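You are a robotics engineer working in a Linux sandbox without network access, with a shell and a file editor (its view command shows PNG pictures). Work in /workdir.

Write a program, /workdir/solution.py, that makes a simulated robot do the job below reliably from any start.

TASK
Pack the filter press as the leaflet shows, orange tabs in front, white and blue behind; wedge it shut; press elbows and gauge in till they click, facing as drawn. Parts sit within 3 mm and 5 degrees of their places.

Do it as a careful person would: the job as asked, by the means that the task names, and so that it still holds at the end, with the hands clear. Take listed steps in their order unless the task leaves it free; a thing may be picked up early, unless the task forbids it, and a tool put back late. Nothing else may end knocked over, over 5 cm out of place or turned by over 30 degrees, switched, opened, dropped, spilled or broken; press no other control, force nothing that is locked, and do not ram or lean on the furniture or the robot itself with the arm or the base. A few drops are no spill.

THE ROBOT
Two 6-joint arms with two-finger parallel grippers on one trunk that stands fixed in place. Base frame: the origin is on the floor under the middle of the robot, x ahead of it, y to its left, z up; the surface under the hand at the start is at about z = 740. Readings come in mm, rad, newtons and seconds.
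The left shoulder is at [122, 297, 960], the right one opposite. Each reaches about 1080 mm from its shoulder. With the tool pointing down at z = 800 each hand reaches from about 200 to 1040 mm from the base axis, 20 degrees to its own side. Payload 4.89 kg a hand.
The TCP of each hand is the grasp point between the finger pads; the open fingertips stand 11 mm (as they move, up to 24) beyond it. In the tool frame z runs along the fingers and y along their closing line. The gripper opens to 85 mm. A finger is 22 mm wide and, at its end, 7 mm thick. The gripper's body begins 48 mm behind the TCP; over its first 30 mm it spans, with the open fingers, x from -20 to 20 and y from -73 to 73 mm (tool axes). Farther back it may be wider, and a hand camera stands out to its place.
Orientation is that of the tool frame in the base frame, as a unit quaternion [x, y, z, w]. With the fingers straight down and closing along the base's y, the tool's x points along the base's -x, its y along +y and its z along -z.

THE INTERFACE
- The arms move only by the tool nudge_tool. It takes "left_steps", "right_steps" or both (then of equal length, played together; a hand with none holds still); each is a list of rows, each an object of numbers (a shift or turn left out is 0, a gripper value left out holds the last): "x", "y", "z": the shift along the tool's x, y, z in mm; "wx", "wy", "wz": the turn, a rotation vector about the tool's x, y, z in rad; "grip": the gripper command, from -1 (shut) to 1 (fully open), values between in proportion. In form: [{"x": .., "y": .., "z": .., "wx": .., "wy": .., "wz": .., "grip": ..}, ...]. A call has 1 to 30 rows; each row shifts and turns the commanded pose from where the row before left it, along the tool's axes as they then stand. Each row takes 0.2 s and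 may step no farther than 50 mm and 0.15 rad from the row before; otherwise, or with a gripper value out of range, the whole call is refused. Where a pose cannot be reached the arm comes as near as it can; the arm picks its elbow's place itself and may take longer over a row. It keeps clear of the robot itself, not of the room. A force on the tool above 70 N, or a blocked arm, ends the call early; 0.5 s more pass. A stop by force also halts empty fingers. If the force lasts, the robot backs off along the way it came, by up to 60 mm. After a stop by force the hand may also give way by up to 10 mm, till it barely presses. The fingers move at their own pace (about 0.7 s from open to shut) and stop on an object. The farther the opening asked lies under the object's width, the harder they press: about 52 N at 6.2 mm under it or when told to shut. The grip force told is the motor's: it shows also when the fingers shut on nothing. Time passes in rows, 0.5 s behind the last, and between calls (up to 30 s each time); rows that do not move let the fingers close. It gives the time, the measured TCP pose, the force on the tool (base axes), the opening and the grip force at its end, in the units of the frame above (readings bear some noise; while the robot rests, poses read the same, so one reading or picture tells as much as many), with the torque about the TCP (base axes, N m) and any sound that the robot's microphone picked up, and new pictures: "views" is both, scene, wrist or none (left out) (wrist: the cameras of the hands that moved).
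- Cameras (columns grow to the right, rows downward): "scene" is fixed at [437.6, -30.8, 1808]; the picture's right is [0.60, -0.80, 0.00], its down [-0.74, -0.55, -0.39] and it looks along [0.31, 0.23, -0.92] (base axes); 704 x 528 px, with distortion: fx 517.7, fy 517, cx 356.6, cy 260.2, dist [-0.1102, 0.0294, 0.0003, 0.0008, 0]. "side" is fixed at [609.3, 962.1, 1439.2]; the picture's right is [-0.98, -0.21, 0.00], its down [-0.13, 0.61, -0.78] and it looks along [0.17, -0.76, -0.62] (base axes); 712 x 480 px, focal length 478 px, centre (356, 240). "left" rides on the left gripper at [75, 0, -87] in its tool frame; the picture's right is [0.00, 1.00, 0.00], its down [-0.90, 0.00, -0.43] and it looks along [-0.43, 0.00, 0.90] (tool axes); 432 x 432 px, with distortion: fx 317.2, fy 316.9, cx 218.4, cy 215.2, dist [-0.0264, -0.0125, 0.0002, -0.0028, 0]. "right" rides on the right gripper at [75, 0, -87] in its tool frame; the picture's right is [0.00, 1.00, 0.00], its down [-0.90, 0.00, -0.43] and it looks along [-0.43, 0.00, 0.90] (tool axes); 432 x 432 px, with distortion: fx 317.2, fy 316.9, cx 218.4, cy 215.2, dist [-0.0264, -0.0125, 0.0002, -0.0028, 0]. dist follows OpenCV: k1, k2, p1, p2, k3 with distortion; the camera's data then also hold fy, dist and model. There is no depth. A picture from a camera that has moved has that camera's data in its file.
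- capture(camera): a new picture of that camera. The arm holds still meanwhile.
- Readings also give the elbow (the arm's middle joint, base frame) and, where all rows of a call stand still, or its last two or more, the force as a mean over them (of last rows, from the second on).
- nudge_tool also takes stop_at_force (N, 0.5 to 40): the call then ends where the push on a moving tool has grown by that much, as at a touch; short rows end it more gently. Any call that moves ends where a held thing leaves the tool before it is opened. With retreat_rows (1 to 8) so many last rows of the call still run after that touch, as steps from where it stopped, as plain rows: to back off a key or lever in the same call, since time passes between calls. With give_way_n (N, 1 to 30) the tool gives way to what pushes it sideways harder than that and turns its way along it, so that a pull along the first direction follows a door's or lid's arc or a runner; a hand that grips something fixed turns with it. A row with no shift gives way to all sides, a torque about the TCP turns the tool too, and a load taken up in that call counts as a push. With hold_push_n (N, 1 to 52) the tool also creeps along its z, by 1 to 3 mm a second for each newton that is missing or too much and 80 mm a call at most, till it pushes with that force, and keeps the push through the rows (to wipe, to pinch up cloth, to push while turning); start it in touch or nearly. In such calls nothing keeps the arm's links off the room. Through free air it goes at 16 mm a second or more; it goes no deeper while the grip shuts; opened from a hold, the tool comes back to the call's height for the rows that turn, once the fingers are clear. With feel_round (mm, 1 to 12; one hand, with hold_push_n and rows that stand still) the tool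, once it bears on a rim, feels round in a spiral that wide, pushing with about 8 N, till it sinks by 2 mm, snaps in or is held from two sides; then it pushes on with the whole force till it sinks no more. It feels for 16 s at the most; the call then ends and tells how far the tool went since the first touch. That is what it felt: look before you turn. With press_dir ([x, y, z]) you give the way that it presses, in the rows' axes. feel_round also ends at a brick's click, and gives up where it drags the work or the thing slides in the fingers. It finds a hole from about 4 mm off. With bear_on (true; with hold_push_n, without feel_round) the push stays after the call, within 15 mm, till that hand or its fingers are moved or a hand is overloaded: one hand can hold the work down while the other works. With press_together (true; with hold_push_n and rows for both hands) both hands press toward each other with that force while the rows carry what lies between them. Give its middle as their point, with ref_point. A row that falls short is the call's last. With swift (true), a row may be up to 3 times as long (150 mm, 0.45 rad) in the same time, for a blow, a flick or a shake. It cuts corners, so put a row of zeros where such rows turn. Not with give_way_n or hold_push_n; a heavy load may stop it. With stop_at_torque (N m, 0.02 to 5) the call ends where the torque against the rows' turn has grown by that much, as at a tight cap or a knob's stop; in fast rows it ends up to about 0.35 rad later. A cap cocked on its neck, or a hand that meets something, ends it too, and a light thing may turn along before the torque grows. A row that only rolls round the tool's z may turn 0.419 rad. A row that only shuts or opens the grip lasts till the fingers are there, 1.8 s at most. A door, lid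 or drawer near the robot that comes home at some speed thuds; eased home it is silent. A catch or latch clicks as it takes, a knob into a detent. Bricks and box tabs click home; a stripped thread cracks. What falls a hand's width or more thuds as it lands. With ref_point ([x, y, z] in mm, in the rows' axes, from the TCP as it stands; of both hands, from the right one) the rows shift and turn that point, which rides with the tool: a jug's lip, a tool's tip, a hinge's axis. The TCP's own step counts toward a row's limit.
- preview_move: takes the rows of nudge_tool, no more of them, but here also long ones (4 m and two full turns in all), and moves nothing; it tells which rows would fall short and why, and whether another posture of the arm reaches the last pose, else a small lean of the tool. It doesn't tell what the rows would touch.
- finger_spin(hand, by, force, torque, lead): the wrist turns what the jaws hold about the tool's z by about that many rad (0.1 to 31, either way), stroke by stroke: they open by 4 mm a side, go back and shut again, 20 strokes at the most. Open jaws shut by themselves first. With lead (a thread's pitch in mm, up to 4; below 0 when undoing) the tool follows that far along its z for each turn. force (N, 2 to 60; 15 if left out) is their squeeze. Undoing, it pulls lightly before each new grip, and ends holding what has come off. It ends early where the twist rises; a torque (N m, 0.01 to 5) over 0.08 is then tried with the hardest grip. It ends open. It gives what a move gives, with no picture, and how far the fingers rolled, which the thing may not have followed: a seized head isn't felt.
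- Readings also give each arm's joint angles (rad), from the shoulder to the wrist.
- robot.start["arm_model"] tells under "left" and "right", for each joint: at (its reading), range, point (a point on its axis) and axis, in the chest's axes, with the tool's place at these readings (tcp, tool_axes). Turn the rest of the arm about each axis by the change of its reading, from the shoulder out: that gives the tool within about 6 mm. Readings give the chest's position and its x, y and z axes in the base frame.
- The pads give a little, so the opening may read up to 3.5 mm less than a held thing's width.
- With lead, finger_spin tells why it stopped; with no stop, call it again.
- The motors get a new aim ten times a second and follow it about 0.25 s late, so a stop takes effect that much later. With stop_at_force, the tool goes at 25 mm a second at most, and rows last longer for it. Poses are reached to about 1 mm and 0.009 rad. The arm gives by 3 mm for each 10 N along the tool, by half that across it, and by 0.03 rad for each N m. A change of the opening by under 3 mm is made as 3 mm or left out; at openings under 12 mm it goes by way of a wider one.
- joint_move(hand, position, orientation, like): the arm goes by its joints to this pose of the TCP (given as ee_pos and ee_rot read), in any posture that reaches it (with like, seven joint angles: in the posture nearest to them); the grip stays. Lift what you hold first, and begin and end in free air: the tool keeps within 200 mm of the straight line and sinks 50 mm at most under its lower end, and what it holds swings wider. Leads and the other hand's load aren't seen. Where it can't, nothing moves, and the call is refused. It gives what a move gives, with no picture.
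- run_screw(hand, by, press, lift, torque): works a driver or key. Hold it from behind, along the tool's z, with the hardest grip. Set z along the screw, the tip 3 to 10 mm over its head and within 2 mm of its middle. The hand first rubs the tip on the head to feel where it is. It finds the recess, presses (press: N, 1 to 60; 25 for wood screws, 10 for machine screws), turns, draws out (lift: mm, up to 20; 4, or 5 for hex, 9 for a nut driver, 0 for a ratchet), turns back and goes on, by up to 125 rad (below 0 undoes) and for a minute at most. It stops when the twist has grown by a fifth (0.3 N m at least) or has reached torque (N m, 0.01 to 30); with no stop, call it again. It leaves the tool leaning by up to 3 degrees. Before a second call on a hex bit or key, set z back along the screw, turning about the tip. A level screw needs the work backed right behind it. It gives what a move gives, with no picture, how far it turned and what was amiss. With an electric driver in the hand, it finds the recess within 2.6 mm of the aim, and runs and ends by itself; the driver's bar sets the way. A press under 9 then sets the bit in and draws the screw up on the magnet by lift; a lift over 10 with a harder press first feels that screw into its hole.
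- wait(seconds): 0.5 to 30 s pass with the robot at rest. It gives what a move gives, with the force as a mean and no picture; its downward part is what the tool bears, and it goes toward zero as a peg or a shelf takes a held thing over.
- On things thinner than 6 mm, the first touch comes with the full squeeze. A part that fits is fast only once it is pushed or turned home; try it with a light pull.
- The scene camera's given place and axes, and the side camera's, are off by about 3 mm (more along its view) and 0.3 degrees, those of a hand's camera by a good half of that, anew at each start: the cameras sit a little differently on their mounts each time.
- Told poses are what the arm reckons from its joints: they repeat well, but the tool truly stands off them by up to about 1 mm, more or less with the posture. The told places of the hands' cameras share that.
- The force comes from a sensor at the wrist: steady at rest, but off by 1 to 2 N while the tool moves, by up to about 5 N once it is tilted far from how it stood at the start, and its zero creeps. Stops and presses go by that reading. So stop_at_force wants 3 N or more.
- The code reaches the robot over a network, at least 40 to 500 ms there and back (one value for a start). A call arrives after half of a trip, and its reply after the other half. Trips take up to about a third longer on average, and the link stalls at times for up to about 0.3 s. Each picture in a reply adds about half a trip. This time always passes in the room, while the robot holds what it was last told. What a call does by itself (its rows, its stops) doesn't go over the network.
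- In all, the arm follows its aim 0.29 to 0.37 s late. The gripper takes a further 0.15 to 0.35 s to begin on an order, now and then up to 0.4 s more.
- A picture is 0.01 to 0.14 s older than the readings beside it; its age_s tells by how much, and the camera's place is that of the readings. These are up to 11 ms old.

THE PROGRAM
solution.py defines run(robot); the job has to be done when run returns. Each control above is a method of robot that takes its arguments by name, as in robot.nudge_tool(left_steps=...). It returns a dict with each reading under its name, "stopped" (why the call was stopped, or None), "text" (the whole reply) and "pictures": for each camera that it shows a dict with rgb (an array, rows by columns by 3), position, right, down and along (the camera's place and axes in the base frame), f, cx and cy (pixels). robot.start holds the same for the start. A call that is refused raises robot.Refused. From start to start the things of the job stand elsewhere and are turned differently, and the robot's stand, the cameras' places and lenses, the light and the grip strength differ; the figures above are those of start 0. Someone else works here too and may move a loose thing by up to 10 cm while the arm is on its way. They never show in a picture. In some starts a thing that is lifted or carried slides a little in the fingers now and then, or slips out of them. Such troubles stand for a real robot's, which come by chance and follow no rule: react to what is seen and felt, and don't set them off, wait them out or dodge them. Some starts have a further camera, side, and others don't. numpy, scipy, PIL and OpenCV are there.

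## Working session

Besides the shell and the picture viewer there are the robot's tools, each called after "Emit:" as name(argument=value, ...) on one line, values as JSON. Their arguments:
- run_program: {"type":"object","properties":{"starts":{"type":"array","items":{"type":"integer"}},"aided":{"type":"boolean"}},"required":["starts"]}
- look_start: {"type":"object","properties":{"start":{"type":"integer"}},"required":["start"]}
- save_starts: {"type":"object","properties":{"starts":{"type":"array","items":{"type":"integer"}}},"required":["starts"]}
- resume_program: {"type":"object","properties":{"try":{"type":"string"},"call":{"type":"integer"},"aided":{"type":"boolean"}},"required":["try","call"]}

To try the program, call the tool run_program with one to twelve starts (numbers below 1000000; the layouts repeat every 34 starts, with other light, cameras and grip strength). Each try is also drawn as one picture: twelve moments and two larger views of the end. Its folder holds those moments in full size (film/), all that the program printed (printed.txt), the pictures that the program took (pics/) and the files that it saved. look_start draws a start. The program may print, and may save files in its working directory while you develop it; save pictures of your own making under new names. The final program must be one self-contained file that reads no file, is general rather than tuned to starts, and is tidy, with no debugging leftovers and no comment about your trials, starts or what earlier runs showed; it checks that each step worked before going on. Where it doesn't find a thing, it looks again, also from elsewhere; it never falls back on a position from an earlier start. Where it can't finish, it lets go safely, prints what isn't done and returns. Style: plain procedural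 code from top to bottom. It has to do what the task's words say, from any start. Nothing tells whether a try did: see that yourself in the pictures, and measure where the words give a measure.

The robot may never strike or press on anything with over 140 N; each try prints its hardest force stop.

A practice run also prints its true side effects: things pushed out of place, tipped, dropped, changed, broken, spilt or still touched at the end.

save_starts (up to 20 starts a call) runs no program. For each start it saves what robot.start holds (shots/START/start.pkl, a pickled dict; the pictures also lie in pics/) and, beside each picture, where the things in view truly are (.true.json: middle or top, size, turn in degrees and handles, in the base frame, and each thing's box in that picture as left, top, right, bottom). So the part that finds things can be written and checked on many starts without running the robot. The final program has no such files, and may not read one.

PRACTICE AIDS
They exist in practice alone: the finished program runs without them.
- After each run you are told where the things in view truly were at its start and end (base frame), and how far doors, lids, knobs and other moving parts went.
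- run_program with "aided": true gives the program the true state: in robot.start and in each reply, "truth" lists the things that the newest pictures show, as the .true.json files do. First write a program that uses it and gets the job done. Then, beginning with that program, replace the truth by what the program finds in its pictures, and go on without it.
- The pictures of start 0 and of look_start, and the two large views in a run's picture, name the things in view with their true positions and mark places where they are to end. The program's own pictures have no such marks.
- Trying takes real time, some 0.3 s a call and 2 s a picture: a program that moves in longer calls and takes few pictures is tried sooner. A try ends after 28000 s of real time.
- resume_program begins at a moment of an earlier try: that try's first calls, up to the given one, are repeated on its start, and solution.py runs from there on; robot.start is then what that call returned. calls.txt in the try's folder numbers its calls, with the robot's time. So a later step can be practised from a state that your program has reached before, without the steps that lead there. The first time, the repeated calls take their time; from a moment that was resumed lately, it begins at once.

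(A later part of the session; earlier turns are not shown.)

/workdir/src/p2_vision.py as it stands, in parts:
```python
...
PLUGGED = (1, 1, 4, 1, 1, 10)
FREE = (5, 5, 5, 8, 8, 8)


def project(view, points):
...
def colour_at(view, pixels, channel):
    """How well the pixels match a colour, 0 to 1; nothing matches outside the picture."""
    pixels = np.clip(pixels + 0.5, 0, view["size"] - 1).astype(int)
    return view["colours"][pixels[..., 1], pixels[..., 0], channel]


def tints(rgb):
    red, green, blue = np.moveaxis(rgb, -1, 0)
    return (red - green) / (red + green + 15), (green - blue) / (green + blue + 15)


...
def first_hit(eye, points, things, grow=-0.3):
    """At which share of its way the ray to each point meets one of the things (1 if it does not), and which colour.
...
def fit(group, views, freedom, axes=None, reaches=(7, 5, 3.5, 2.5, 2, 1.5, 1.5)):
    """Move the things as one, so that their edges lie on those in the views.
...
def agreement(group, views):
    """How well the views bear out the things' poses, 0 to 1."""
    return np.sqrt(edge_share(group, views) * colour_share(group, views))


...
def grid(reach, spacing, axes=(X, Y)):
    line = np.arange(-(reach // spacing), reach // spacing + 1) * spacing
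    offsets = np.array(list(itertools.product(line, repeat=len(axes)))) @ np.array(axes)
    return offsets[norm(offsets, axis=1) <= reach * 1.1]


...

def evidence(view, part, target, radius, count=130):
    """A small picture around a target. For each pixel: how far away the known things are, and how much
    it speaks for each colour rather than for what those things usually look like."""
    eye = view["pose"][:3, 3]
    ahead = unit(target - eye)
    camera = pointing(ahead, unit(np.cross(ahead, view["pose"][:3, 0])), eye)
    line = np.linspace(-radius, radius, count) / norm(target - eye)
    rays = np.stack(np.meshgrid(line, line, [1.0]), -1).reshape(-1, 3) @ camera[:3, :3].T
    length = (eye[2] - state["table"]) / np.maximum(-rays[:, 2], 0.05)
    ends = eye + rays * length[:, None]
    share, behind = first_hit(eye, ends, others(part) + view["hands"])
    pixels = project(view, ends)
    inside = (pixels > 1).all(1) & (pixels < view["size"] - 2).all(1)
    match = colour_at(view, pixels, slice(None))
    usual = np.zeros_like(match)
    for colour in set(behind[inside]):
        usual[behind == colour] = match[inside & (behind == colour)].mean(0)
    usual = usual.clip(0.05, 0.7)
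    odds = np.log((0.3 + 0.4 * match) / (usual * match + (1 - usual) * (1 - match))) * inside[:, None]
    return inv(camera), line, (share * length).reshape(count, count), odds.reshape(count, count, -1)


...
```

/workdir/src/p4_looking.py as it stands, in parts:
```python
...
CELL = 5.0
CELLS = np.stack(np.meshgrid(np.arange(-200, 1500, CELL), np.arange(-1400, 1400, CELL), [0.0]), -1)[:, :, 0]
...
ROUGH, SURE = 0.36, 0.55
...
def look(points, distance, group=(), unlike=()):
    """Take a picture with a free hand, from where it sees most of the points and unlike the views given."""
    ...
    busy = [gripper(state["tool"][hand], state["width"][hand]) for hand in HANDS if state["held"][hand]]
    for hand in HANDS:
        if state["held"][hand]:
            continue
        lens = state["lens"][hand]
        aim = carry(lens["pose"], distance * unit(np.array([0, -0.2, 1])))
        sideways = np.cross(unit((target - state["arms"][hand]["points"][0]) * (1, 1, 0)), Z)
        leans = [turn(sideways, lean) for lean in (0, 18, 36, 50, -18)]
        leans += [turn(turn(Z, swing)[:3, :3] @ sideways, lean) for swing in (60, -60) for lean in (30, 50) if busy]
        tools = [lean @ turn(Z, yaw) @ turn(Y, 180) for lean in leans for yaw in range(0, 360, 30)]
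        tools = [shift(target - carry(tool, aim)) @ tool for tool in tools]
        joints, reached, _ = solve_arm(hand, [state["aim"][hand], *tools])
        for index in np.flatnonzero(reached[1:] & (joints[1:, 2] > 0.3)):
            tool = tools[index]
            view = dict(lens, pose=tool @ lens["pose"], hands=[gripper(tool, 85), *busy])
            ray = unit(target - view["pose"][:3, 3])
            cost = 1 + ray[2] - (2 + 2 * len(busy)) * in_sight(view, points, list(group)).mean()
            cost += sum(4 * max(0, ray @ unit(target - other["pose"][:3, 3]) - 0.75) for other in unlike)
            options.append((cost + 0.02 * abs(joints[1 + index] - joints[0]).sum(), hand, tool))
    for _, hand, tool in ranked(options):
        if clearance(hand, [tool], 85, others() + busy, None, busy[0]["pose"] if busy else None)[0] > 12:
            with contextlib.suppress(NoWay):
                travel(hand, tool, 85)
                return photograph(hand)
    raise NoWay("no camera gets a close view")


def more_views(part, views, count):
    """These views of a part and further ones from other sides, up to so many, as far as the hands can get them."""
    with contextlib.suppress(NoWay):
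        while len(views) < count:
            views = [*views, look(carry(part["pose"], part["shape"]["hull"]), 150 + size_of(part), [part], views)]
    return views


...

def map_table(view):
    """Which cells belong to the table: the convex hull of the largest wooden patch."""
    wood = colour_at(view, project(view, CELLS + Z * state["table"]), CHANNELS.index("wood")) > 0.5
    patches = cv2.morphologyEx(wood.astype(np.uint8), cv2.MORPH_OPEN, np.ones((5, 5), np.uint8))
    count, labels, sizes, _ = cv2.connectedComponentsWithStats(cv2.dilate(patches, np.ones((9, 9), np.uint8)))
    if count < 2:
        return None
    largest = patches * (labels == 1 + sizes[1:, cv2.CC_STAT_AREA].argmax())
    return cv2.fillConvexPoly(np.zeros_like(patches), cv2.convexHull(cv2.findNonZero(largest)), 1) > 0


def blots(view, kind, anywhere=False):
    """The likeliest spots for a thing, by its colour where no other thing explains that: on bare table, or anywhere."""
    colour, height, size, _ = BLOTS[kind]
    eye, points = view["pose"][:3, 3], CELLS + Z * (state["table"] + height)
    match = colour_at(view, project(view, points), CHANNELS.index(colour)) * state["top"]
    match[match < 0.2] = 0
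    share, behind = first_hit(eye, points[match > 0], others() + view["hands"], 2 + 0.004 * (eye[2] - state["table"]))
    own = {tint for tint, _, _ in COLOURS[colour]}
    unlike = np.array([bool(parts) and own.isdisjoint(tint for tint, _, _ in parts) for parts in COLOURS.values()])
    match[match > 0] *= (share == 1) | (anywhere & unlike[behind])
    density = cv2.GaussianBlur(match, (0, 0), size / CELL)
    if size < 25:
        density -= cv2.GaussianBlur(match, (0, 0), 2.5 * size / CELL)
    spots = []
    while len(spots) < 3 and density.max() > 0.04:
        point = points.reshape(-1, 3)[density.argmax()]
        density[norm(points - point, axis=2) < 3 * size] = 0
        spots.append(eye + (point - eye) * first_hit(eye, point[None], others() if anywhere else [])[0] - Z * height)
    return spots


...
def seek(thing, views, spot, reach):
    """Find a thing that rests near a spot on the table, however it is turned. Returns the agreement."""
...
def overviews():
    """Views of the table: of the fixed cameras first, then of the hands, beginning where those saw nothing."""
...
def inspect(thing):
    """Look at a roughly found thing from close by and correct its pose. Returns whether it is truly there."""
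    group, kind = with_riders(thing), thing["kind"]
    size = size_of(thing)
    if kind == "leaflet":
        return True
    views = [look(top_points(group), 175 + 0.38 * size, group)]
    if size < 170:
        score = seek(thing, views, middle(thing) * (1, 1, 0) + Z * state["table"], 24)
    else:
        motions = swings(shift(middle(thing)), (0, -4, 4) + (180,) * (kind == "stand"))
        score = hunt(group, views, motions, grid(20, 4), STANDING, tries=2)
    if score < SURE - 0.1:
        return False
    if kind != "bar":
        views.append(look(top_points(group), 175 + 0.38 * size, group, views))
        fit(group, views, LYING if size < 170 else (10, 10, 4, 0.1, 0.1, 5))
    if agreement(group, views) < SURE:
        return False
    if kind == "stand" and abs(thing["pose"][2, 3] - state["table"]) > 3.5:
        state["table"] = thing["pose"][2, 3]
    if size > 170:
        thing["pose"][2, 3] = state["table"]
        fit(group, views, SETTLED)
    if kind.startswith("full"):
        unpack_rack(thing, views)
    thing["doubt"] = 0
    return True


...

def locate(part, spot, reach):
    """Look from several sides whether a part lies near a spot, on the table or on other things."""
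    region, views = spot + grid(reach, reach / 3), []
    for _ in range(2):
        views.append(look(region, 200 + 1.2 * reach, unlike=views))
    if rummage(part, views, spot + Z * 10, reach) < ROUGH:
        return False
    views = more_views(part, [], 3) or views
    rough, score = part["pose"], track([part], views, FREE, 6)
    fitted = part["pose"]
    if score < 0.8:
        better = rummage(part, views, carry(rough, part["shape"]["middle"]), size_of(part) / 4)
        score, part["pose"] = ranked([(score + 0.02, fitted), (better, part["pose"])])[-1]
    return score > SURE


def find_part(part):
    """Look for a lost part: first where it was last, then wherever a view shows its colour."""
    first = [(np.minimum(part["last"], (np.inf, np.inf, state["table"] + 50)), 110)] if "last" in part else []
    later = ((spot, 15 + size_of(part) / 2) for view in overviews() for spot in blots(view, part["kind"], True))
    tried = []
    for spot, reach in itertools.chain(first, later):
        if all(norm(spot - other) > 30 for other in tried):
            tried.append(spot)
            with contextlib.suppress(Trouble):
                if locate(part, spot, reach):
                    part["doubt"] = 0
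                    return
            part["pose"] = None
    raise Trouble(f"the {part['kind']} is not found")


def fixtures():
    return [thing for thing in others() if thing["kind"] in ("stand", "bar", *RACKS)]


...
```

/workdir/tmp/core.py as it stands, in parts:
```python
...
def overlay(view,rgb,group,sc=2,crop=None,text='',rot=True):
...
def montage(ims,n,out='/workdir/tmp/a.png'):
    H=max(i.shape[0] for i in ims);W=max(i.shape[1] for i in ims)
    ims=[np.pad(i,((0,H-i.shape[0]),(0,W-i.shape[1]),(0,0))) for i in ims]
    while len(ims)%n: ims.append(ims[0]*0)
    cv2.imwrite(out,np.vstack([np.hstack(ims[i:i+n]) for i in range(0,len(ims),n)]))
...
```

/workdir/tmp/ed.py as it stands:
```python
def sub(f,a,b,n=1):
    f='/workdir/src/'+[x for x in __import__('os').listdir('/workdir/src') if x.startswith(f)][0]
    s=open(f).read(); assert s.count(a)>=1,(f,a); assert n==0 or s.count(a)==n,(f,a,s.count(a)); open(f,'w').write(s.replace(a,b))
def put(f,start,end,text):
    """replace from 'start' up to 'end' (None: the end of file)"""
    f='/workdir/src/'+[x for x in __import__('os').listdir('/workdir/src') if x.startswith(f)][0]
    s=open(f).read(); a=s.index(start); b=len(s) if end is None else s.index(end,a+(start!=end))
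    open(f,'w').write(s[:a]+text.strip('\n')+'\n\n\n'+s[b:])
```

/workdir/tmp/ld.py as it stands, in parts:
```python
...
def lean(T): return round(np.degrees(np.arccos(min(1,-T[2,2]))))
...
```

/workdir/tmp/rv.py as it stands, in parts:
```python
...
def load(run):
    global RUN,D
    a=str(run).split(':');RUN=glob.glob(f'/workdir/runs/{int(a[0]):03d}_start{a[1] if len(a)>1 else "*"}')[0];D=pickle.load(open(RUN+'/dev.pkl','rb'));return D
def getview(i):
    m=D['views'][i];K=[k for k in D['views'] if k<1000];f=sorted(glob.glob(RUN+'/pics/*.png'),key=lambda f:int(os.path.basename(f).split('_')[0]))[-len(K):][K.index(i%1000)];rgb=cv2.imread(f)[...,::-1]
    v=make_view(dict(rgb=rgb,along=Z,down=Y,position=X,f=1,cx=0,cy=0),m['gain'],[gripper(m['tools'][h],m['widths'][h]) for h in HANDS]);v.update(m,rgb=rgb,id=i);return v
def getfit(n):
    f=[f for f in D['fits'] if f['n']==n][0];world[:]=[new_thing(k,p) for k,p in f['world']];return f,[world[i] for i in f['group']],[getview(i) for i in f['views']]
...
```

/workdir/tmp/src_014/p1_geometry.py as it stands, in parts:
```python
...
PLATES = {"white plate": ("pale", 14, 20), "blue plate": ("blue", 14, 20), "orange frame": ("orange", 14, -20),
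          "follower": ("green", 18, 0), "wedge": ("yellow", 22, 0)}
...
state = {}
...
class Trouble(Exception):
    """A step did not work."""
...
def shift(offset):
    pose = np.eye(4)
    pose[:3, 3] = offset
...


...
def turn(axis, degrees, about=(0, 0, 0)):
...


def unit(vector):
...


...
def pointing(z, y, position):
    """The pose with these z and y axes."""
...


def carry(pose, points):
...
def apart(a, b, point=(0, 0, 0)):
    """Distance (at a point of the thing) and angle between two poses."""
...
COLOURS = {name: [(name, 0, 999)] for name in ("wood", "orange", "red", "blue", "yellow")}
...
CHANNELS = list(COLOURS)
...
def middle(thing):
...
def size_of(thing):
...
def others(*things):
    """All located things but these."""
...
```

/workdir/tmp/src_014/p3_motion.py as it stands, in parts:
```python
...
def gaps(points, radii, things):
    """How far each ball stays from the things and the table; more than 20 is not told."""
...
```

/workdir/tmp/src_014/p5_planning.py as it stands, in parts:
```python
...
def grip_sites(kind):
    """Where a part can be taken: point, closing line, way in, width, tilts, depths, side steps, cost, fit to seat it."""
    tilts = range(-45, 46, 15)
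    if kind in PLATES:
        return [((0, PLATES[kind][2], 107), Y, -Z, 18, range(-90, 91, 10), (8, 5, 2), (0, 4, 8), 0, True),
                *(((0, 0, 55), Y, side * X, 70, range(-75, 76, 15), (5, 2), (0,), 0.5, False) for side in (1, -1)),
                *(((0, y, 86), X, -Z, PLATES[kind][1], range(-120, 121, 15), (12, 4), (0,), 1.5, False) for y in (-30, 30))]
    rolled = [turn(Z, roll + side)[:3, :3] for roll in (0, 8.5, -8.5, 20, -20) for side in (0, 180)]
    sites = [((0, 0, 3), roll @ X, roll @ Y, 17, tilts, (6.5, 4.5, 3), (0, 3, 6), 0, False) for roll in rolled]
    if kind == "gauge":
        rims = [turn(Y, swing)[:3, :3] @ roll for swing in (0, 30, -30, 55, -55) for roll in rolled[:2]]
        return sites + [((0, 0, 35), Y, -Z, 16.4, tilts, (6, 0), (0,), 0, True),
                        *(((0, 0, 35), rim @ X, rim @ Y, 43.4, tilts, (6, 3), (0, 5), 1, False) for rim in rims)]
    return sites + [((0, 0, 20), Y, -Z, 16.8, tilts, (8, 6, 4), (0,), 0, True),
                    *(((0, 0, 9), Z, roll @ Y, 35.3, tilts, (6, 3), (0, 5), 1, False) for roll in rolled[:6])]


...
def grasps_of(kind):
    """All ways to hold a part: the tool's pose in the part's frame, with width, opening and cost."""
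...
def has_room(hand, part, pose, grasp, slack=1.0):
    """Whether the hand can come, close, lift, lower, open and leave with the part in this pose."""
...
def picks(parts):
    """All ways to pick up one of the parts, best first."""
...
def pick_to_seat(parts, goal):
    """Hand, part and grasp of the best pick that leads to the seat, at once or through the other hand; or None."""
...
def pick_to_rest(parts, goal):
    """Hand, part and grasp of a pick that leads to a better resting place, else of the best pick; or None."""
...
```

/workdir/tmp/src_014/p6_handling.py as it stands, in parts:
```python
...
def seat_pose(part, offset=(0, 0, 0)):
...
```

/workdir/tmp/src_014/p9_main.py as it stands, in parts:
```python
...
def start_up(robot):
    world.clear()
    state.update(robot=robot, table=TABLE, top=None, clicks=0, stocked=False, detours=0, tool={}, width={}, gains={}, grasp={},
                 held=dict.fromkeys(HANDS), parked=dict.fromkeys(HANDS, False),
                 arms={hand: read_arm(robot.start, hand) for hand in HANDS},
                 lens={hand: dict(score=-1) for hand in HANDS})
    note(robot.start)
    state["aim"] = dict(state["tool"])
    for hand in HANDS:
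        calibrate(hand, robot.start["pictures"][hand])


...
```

View /workdir/tmp/a.png

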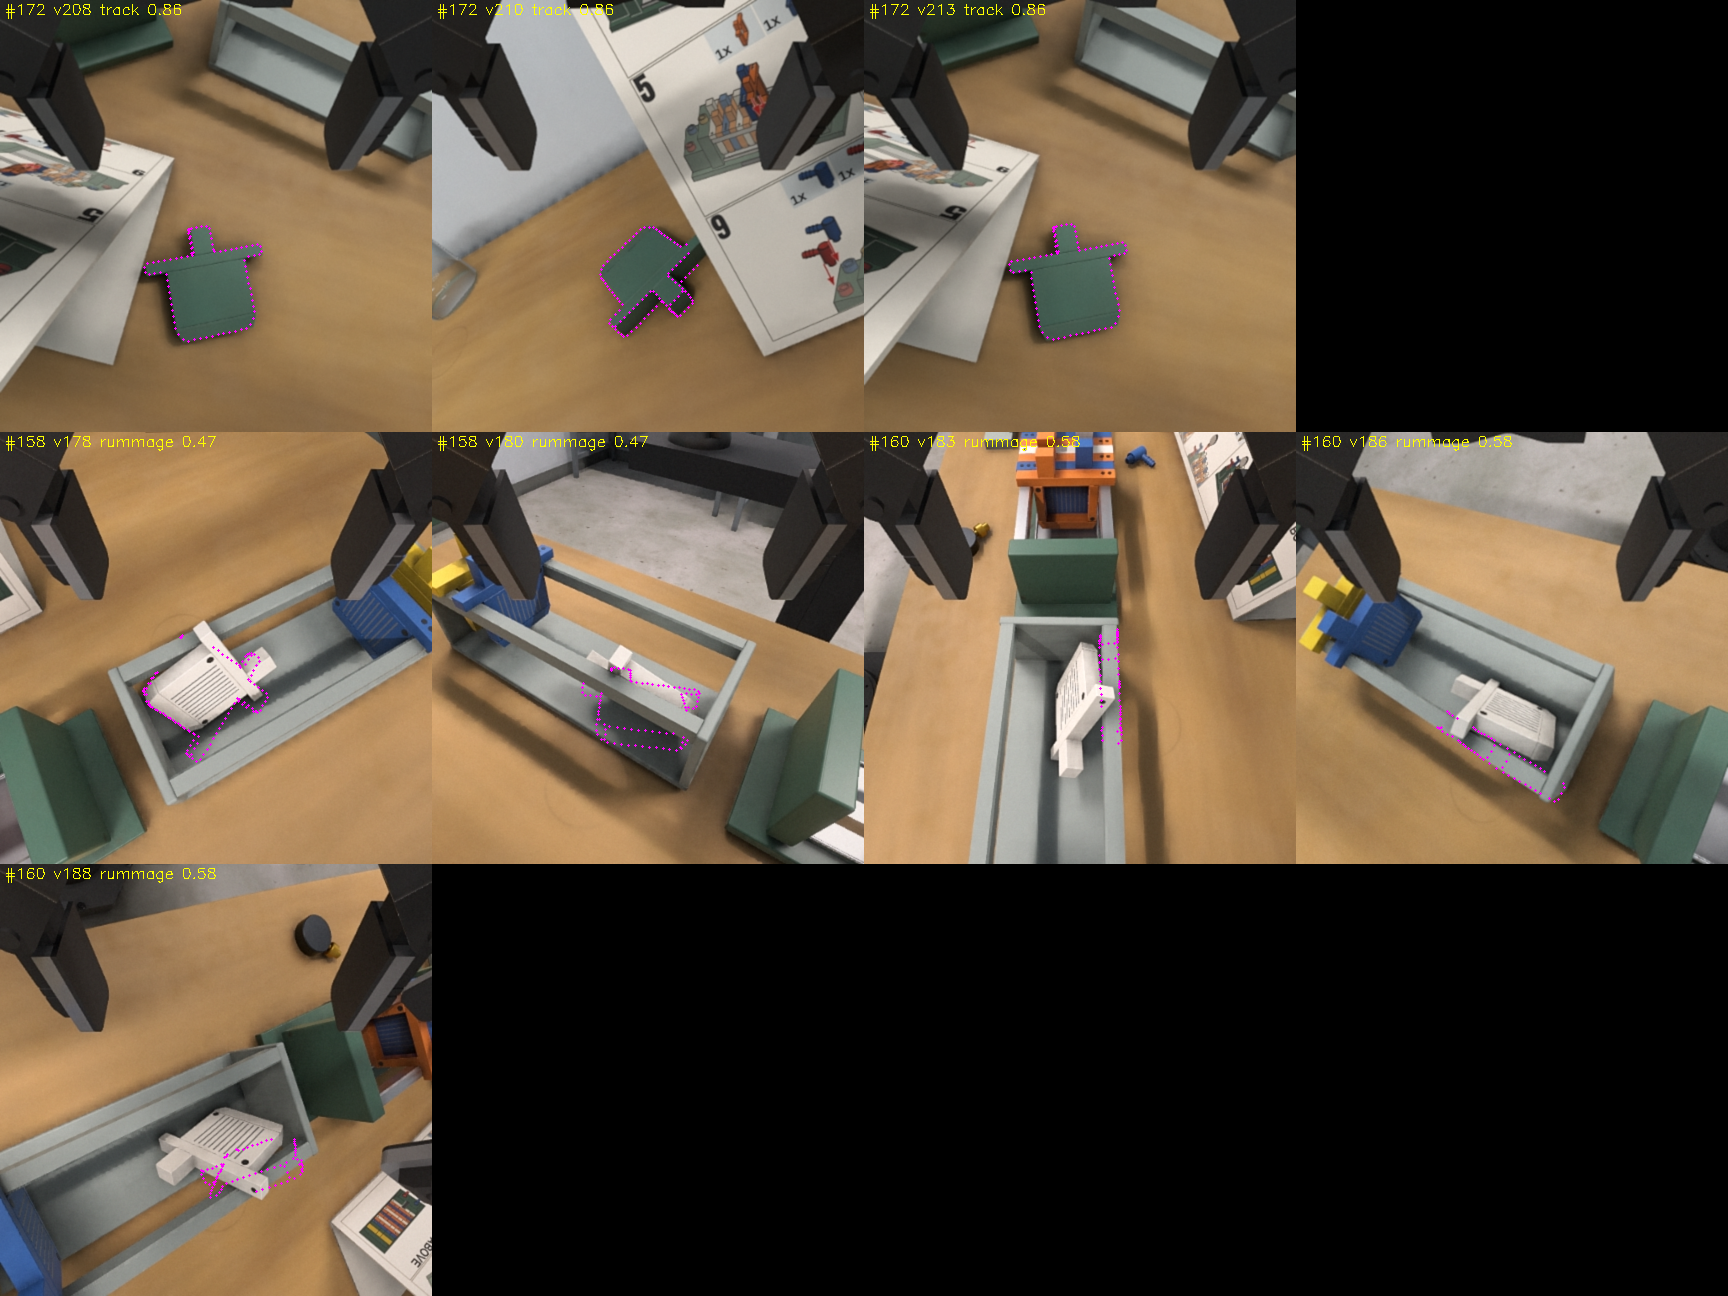

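```bash
cd /workdir; cat > /tmp/q.py <<'E'
exec(open('/workdir/tmp/rv.py').read().split("if __name__")[0]); load('15:19')
ims=[]
for k in (178,180,183):
    v=getview(k);rgb=cv2.GaussianBlur((v['rgb']*v['gain']).astype(np.float32),(0,0),1.);r,y=tints(rgb);L=rgb.mean(2)
    f=lambda a,lo,hi:cv2.applyColorMap((np.clip((a-lo)/(hi-lo),0,1)*255).astype(np.uint8),cv2.COLORMAP_JET)[::-1,::-1]
    ims+=[v['rgb'][::-1,::-1,::-1],f(L,60,280),f(r,-.08,.08),f(y,-.08,.08)]
montage(ims,4)
E
python3 /tmp/q.py; cat shots/19/pics/000_scene.true.json | head -c 900
```

```text
{"time_s": 0.0, "things": [{"name": "filter press stand", "centre": [749.0, 78.0, 793.0], "size": [310.0, 115.0, 106.0], "yaw": -90.0, "tilt": 0, "foot_top_z": [740.0, 846.0], "box": [337, 237, 448, 353]}, {"name": "white filter plate", "centre": [741.0, -289.0, 812.0], "size": [14.0, 104.0, 94.0], "yaw": -91.0, "tilt": 0, "foot_top_z": [765.0, 859.0], "box": [272, 385, 307, 421]}, {"name": "orange cake frame", "centre": [728.0, 303.0, 812.0], "size": [14.0, 104.0, 94.0], "yaw": -97.0, "tilt": 0, "foot_top_z": [765.0, 859.0], "box": [434, 202, 466, 237]}, {"name": "blue wash plate", "centre": [740.0, -327.0, 812.0], "size": [14.0, 104.0, 94.0], "yaw": -91.0, "tilt": 0, "foot_top_z": [765.0, 859.0], "box": [260, 396, 296, 433]}, {"name": "orange cake frame", "centre": [733.0, 341.0, 812.0], "size": [14.0, 104.0, 94.0], "yaw": -97.0, "tilt": 0, "foot_top_z": [765.0, 859.0], "box": [444, 19
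```

View /workdir/tmp/a.png

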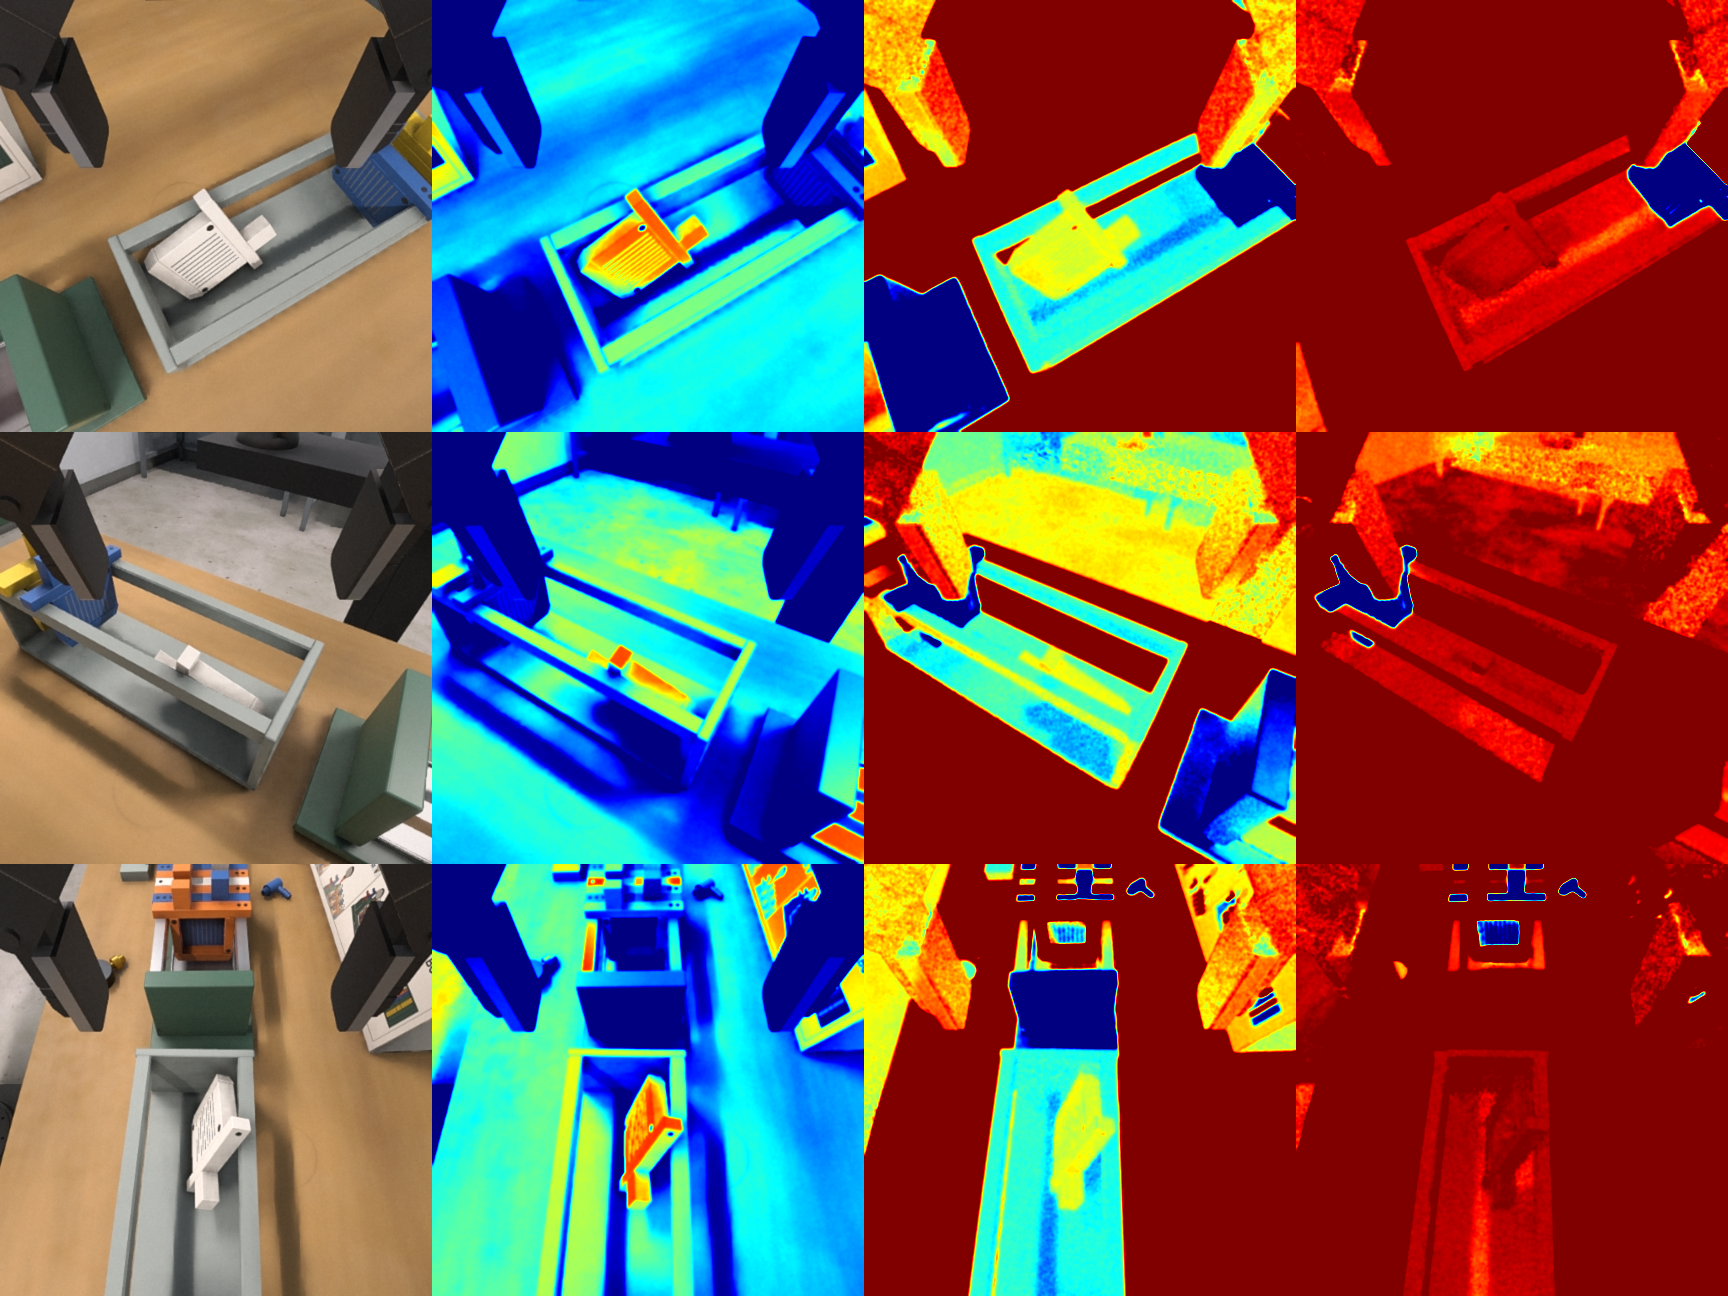

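```bash
cd /workdir; cat > /tmp/e.py <<'E'
exec(open('/workdir/tmp/ed.py').read())
put('p2','def evidence(',None,'''def telling_colours(view, pixels, behind):
    """How well the pixels match each colour. Before a grey rack, white has to be brighter and redder than that."""
    match, rack = colour_at(view, pixels, slice(None)), behind == CHANNELS.index("grey")
    if rack.any():
        column, row = np.clip(pixels[rack] + 0.5, 0, view["size"] - 1).astype(int).T
        whiteness = view["lab"][row, column] @ (0.12, 1, 0)
        for name in ("white", "pale"):
            match[rack, CHANNELS.index(name)] *= np.clip((whiteness - np.median(whiteness) - 3) / 2, 0, 1)
    return match


def evidence(view, part, target, radius, count=150):
    """A small picture around a target. For each pixel: how far away the known things are, and how much
    it speaks for each colour rather than for what those things usually look like."""
    eye = view["pose"][:3, 3]
    ahead = unit(target - eye)
    camera = pointing(ahead, unit(np.cross(ahead, view["pose"][:3, 0])), eye)
    line = np.linspace(-radius, radius, count) / norm(target - eye)
    rays = np.stack(np.meshgrid(line, line, [1.0]), -1).reshape(-1, 3) @ camera[:3, :3].T
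    length = (eye[2] - state["table"]) / np.maximum(-rays[:, 2], 0.05)
    ends = eye + rays * length[:, None]
    share, behind = first_hit(eye, ends, others(part) + view["hands"])
    pixels = project(view, ends)
    inside = (pixels > 1).all(1) & (pixels < view["size"] - 2).all(1) & ((share < 1) | over_table(ends))
    behind[~inside] = -1
    match = telling_colours(view, pixels, behind)
    usual = np.zeros_like(match)
    for colour in set(behind[inside]):
        usual[behind == colour] = match[behind == colour].mean(0)
    usual = usual.clip(0.05, 0.7)
    odds = np.log((0.3 + 0.4 * match) / (usual * match + (1 - usual) * (1 - match))) * inside[:, None]
    return inv(camera), line, (share * length).reshape(count, count), odds.reshape(count, count, -1)


def support(shape, maps, turns, places, count):
    """How much the evidence speaks for a shape with each of these turns and places of its middle, by so many samples."""
    chosen = np.linspace(0, len(shape["skin"]) - 1, count).astype(int)
    points, normals, total = shape["skin"][chosen, 0] - shape["middle"], shape["skin"][chosen, 1], 0
    for to_camera, line, distance, odds in maps:
        axes = (to_camera[:3, :3] @ turns).transpose(0, 2, 1)
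        centres = carry(to_camera, places)[:, None]
        local = points @ axes + centres
        facing = (-(normals @ axes) * unit(centres)).sum(2).clip(0)
        cells = np.rint((local[..., :2] / local[..., 2:] - line[0]) / (line[1] - line[0])).clip(0, len(line) - 1)
        column, row = np.moveaxis(cells.astype(int), -1, 0)
        seen = local[..., 2] < distance[row, column] + 2
        total += (facing * seen * odds[row, column, shape["skin_colour"][chosen]]).mean(1)
    return total / len(maps)


def likely_poses(shape, maps, spot, reach):
    """Poses of a shape near a spot that explain the evidence, found by trial and selection."""
    size, random = norm(shape["high"] - shape["low"]), state["random"]
    turns = Rotation.from_quat(random.normal(size=(30000, 4))).as_matrix()
    places = spot + random.uniform(-reach, reach, (len(turns), 3))
    places[:, 2] = state["table"] + abs(places[:, 2] - state["table"])
    best = np.argsort(-support(shape, maps, turns, places, 40))[:1500]
    for scale in np.geomspace(1, 0.15, 6):
        turns, places = turns[best], places[best]
        scores = support(shape, maps, turns, places, 200)
        for _ in range(min(60, 12000 // len(scores))):
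            sway = random.normal(0, scale, (len(scores), 6)) * random.uniform(0.1, 1, (len(scores), 1))
            new_turns = Rotation.from_rotvec(0.7 * sway[:, :3]).as_matrix() @ turns
            new_places = places + size / 7 * sway[:, 3:]
            new_scores = support(shape, maps, new_turns, new_places, 200)
            better = new_scores > scores
            turns[better], places[better], scores[better] = new_turns[better], new_places[better], new_scores[better]
        best = np.argsort(-scores)[:len(scores) * 3 // 5]
    poses = []
    for index in best:
        pose = pointing(turns[index, :, 2], turns[index, :, 1], places[index]) @ shift(-shape["middle"])
        if all(sum(apart(pose, other, shape["middle"])) > 18 for other in poses):
            poses.append(pose)
    return poses[:12]


def rummage(part, views, spot, reach):
    """Find a part near a spot, however it lies. Returns its agreement, less a fine for sticking in other things."""
    shape, results = part["shape"], []
    maps = [evidence(view, part, spot, reach + size_of(part) / 2) for view in views]

    def weigh(pose):
        part["pose"] = pose
        for _ in range(2):
            fit([part], views, FREE)
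        skin = carry(part["pose"], shape["skin"][:, 0])
        sunk = np.clip(-gaps(skin, np.zeros(len(skin)), others(part)) - 1.5, 0, 3).mean()
        score = agreement([part], views) - sunk
        results.append((score, support(shape, maps, part["pose"][None, :3, :3], middle(part)[None], 400)[0], part["pose"]))

    def leader():
        most = max(0.05, *(result[1] for result in results))
        return max(results, key=lambda result: result[0] + 0.6 * result[1] / most)

    known = [] if part["pose"] is None else [part["pose"]]
    for pose in known + likely_poses(shape, maps, spot, reach):
        weigh(pose)
    for pose in leader()[2] @ np.array([turn(axis, 180, (0, 0, height)) for axis, height in FLIPS[part["kind"] in PLATES]]):
        weigh(pose)
    score, backing, part["pose"] = leader()
    return score if backing > 0 else 0.0
''')
sub('p2','''FREE = (5, 5, 5, 8, 8, 8)
''','''FREE = (5, 5, 5, 8, 8, 8)
''')
sub('p2',"np.array([turn(axis, 180, (0, 0, height)) for axis, height in FLIPS[part[\"kind\"] in PLATES]])","np.array([turn(Z, angle) for angle in (90, 180, 270)])")
sub('p4','''def map_table(view):''','''def over_table(points):
    column, row = np.rint((points[:, :2] - CELLS[0, 0, :2]) / CELL).astype(int).T
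    return np.pad(state["top"], 1)[np.clip(row + 1, 0, len(CELLS) + 1), np.clip(column + 1, 0, CELLS.shape[1] + 1)]


def map_table(view):''')
sub('p9','''grasp={},
''','''grasp={},
                 random=np.random.default_rng(0),
''')
E
python3 /tmp/e.py; cat > tmp/rum.py <<'E'
# rum.py RUN:START n... : redo logged rummages
exec(open('/workdir/tmp/rv.py').read().split("if __name__")[0])
ims=[]
for a in sys.argv[1:]:
    if ':' in a: load(a);state.update(top=D['top'],table=740.,random=np.random.default_rng(0));continue
    n,*sp=a.split(',')
    f,g,vs=getfit(int(n));part=g[0];spot=np.array(list(map(float,sp[:3]))) if sp else middle(part);reach=float(sp[3]) if len(sp)>3 else 60
    part['pose']=None;t=time.time();s=rummage(part,vs,spot,reach);print(a,part['kind'],round(s,2),middle(part),f'{time.time()-t:.1f}s')
    small=part['kind'] not in PLATES
    for v in vs: ims.append(overlay(v,v['rgb'],g,2 if small else 1,216 if small else None,f"#{n} v{v['id']} {s:.2f}"))
montage(ims,min(4,len(ims)))
E
python3 tmp/rum.py 15:19 155,746,-87,800,110 158,750,-175,750,85 160 15:17 171,965,-500,750,85
```

```text
155,746,-87,800,110 white plate 0.8 [ 762.38 -182.97  788.56] 2.7s
158,750,-175,750,85 white plate 0.94 [ 759.97 -181.99  791.25] 2.6s
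160 white plate 0.91 [ 762.14 -180.46  790.65] 4.0s
171,965,-500,750,85 follower 0.52 [ 957.59 -498.39  754.51] 2.7s
```

View /workdir/tmp/a.png

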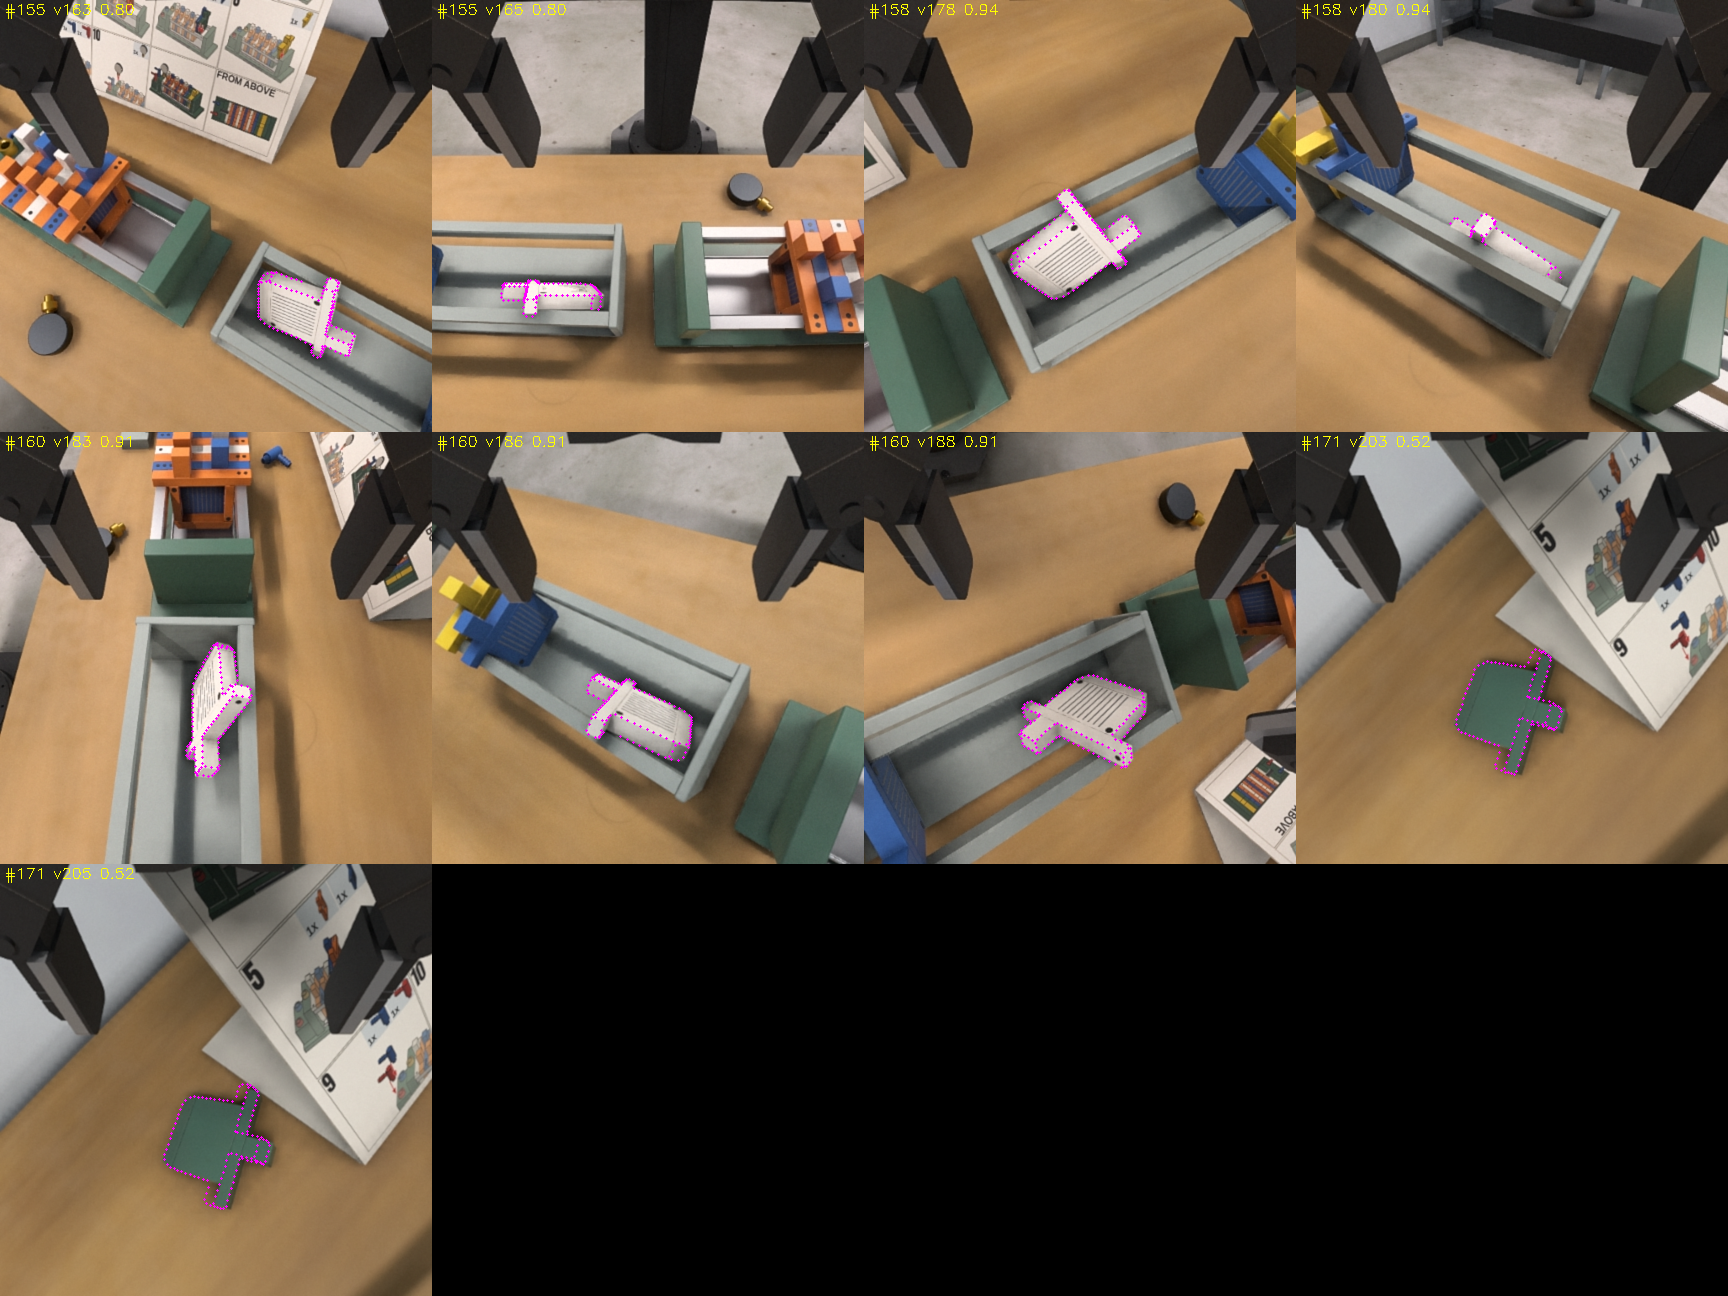

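```bash
cd /workdir; cat > /tmp/e.py <<'E'
exec(open('/workdir/tmp/ed.py').read())
sub('p2','''    for pose in leader()[2] @ np.array([turn(Z, angle) for angle in (90, 180, 270)]):
        weigh(pose)
''','''    seek(part, views, carry(leader()[2], shape["middle"]) * (1, 1, 0) + Z * state["table"], 24)
    for pose in [part["pose"], *(leader()[2] @ turn(Z, angle) for angle in (90, 180, 270))]:
        weigh(pose)
    for sway in state["random"].normal(size=(12, 6)):
        weigh(leader()[2] @ shift(2 * sway[:3]) @ turn(sway[3:], 5, shape["middle"]))
''')
sub('p4','''for lean in (30, 50) if busy]''','''for lean in (30, 50) if busy or unlike]''')
sub('p4','''            cost += sum(4 * max(0, ray @ unit(target - other["pose"][:3, 3]) - 0.75) for other in unlike)
            options.append((cost + 0.02 * abs(joints[1 + index] - joints[0]).sum(), hand, tool))
''','''            likeness = [ray @ unit(target - other["pose"][:3, 3]) for other in unlike]
            cost += sum(4 * max(0, alike - 0.75) + (alike > 0.97) for alike in likeness)
            options.append((cost + 0.02 * abs(joints[1 + index] - joints[0]).sum(), hand, tool))
''')
sub('p4','''    match = colour_at(view, project(view, points), CHANNELS.index(colour)) * state["top"]
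    match[match < 0.2] = 0
    share, behind = first_hit(eye, points[match > 0], others() + view["hands"], 2 + 0.004 * (eye[2] - state["table"]))
    own = {tint for tint, _, _ in COLOURS[colour]}
    unlike = np.array([bool(parts) and own.isdisjoint(tint for tint, _, _ in parts) for parts in COLOURS.values()])
    match[match > 0] *= (share == 1) | (anywhere & unlike[behind])
''','''    pixels, match = project(view, points[state["top"]]), np.zeros(state["top"].shape)
    share, behind = first_hit(eye, points[state["top"]], others() + view["hands"], 2 + 0.004 * (eye[2] - state["table"]))
    own = {tint for tint, _, _ in COLOURS[colour]}
    unlike = np.array([name == "grey" and colour == "white" or bool(parts) and own.isdisjoint(part[0] for part in parts)
                       for name, parts in COLOURS.items()])
    match[state["top"]] = telling_colours(view, pixels, behind)[:, CHANNELS.index(colour)]
    match[state["top"]] *= (share == 1) | (anywhere & unlike[behind])
    match[match < 0.2] = 0
''')
put('p4','def locate(','def fixtures(','''def locate(part, spot, reach):
    """Look from several sides whether a part lies near a spot, on the table or on other things."""
    region, views = spot + grid(reach, reach / 3), []
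    for _ in range(2):
        views.append(look(region, 200 + 1.2 * reach, unlike=views))
    if rummage(part, views, spot + Z * 10, reach) < ROUGH:
        return False
    for _ in range(2):
        before = middle(part)
        score = rummage(part, more_views(part, [], 3) or views, before, size_of(part) / 4)
        if score > SURE + 0.15 or norm(middle(part) - before) < 5:
            break
    return score > SURE


def find_part(part):
    """Look for a lost part: where it was last, wherever a view shows its colour, and at last in the stand and racks."""
    first = [(np.minimum(part["last"], (np.inf, np.inf, state["table"] + 50)), 110)] if "last" in part else []
    later = ((spot, 15 + size_of(part) / 2) for view in overviews() for spot in blots(view, part["kind"], True))
    inside = [(carry(thing["pose"], (x, 0, 50)), 85) for thing in fixtures() if thing["kind"] != "bar" for x in (-65, 65)]
    tried = []
    for spot, reach in itertools.chain(first, later, inside):
        if all(norm(spot - other) > 30 for other in tried):
            tried.append(spot)
            with contextlib.suppress(Trouble):
                if locate(part, spot, reach):
                    part["doubt"] = 0
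                    return
            part["pose"] = None
    raise Trouble(f"the {part['kind']} is not found")


''')
sub('p4','''    if kind == "leaflet":
        return True
''','''    if kind == "leaflet":
        thing["doubt"] = 8
        return True
''')
sub('p5','''        return [((0, PLATES[kind][2], 107), Y, -Z, 18, range(-90, 91, 10), (8, 5, 2), (0, 4, 8), 0, True),
                *(((0, 0, 55), Y, side * X, 70, range(-75, 76, 15), (5, 2), (0,), 0.5, False) for side in (1, -1)),
                *(((0, y, 86), X, -Z, PLATES[kind][1], range(-120, 121, 15), (12, 4), (0,), 1.5, False) for y in (-30, 30))]
''','''        _, thickness, tab = PLATES[kind]
        around, sides = range(-180, 180, 15), (1, -1)
        faces = [(tab, 110), *((side * y, 88) for side in sides for y in (24, 44))]
        faces += [(side * y, z) for side in sides for y, z in ((30, 62), (28, 34), (8, 30)) if kind != "wedge"]
        return [((0, tab, 107), Y, -Z, 18, range(-90, 91, 10), (8, 5, 2), (0, 4, 8), 0, True),
                ((0, 0, 55), Y, X, 70, around, (5, 2), (0, 10), 0.5, False),
                *(((0, y, 60), Z, X, 70, around, (5, 2), (0,), 1, False) for y in (-16, -4, 4, 16)),
                *(((0, y, z), X, -Z, thickness, around, (10, 5), (0,), 1.5, False) for y, z in faces),
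                *(((0, side * 48, 90.25), Z, X, 9.5, around, (5, 2), (0,), 2, False) for side in sides)]
''')
E
python3 /tmp/e.py; python3 tmp/rum.py 15:17 171,965,-500,750,85; cat > /tmp/q.py <<'E'
exec(open('/workdir/tmp/ld.py').read())
for k in list(PLATES)+['gauge','red elbow']:
    t=time.time();print(k,len(grasps_of(k)),round(time.time()-t,1))
load('15:17',222)
part=[t for t in world if t['kind']=='follower'][0];leaf=[t for t in world if t['kind']=='leaflet'][0];leaf['doubt']=8
t=time.time();ok=[(c,h,g) for c,h,p,g in picks([part]) if has_room(h,p,p['pose'],g)];print(len(picks([part])),len(ok),time.time()-t)
for c,h,g in ok[:10]: print(round(c,2),h,g['width'],g['opening'],lean(part['pose']@g['pose']),g['pose'][:3,3])
goal=seat_pose(part);t=time.time();p=pick_to_seat([part],goal);print(p and (p[0],p[2]),time.time()-t)
t=time.time();p=pick_to_rest([part],goal);print(p and (p[0],p[2]),time.time()-t)
E
python3 /tmp/q.py
```

```text
171,965,-500,750,85 follower 0.52 [ 957.59 -498.39  754.51] 4.7s
white plate 3908 0.2
blue plate 3908 0.2
orange frame 3916 0.2
follower 3668 0.2
wedge 2388 0.1
gauge 3208 0.3
red elbow 3452 0.2
loaded 222 (78, 0, 0)
92 4 0.5994212627410889
2.74 right 9.5 22.5 0 [19.09 48.   90.25]
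3.5 right 9.5 22.5 0 [22.09 48.   90.25]
3.64 right 9.5 16.5 0 [19.09 48.   90.25]
4.4 right 9.5 16.5 0 [22.09 48.   90.25]
None 0.694495439529419
('right', {'pose': array([[-0.  , -0.  , -1.  , 19.09],
       [ 1.  ,  0.  , -0.  , 48.  ],
       [ 0.  , -1.  ,  0.  , 90.25],
       [ 0.  ,  0.  ,  0.  ,  1.  ]]), 'width': 9.5, 'opening': 22.5, 'seats': False, 'cost': 2.0}) 1.9114632606506348
```

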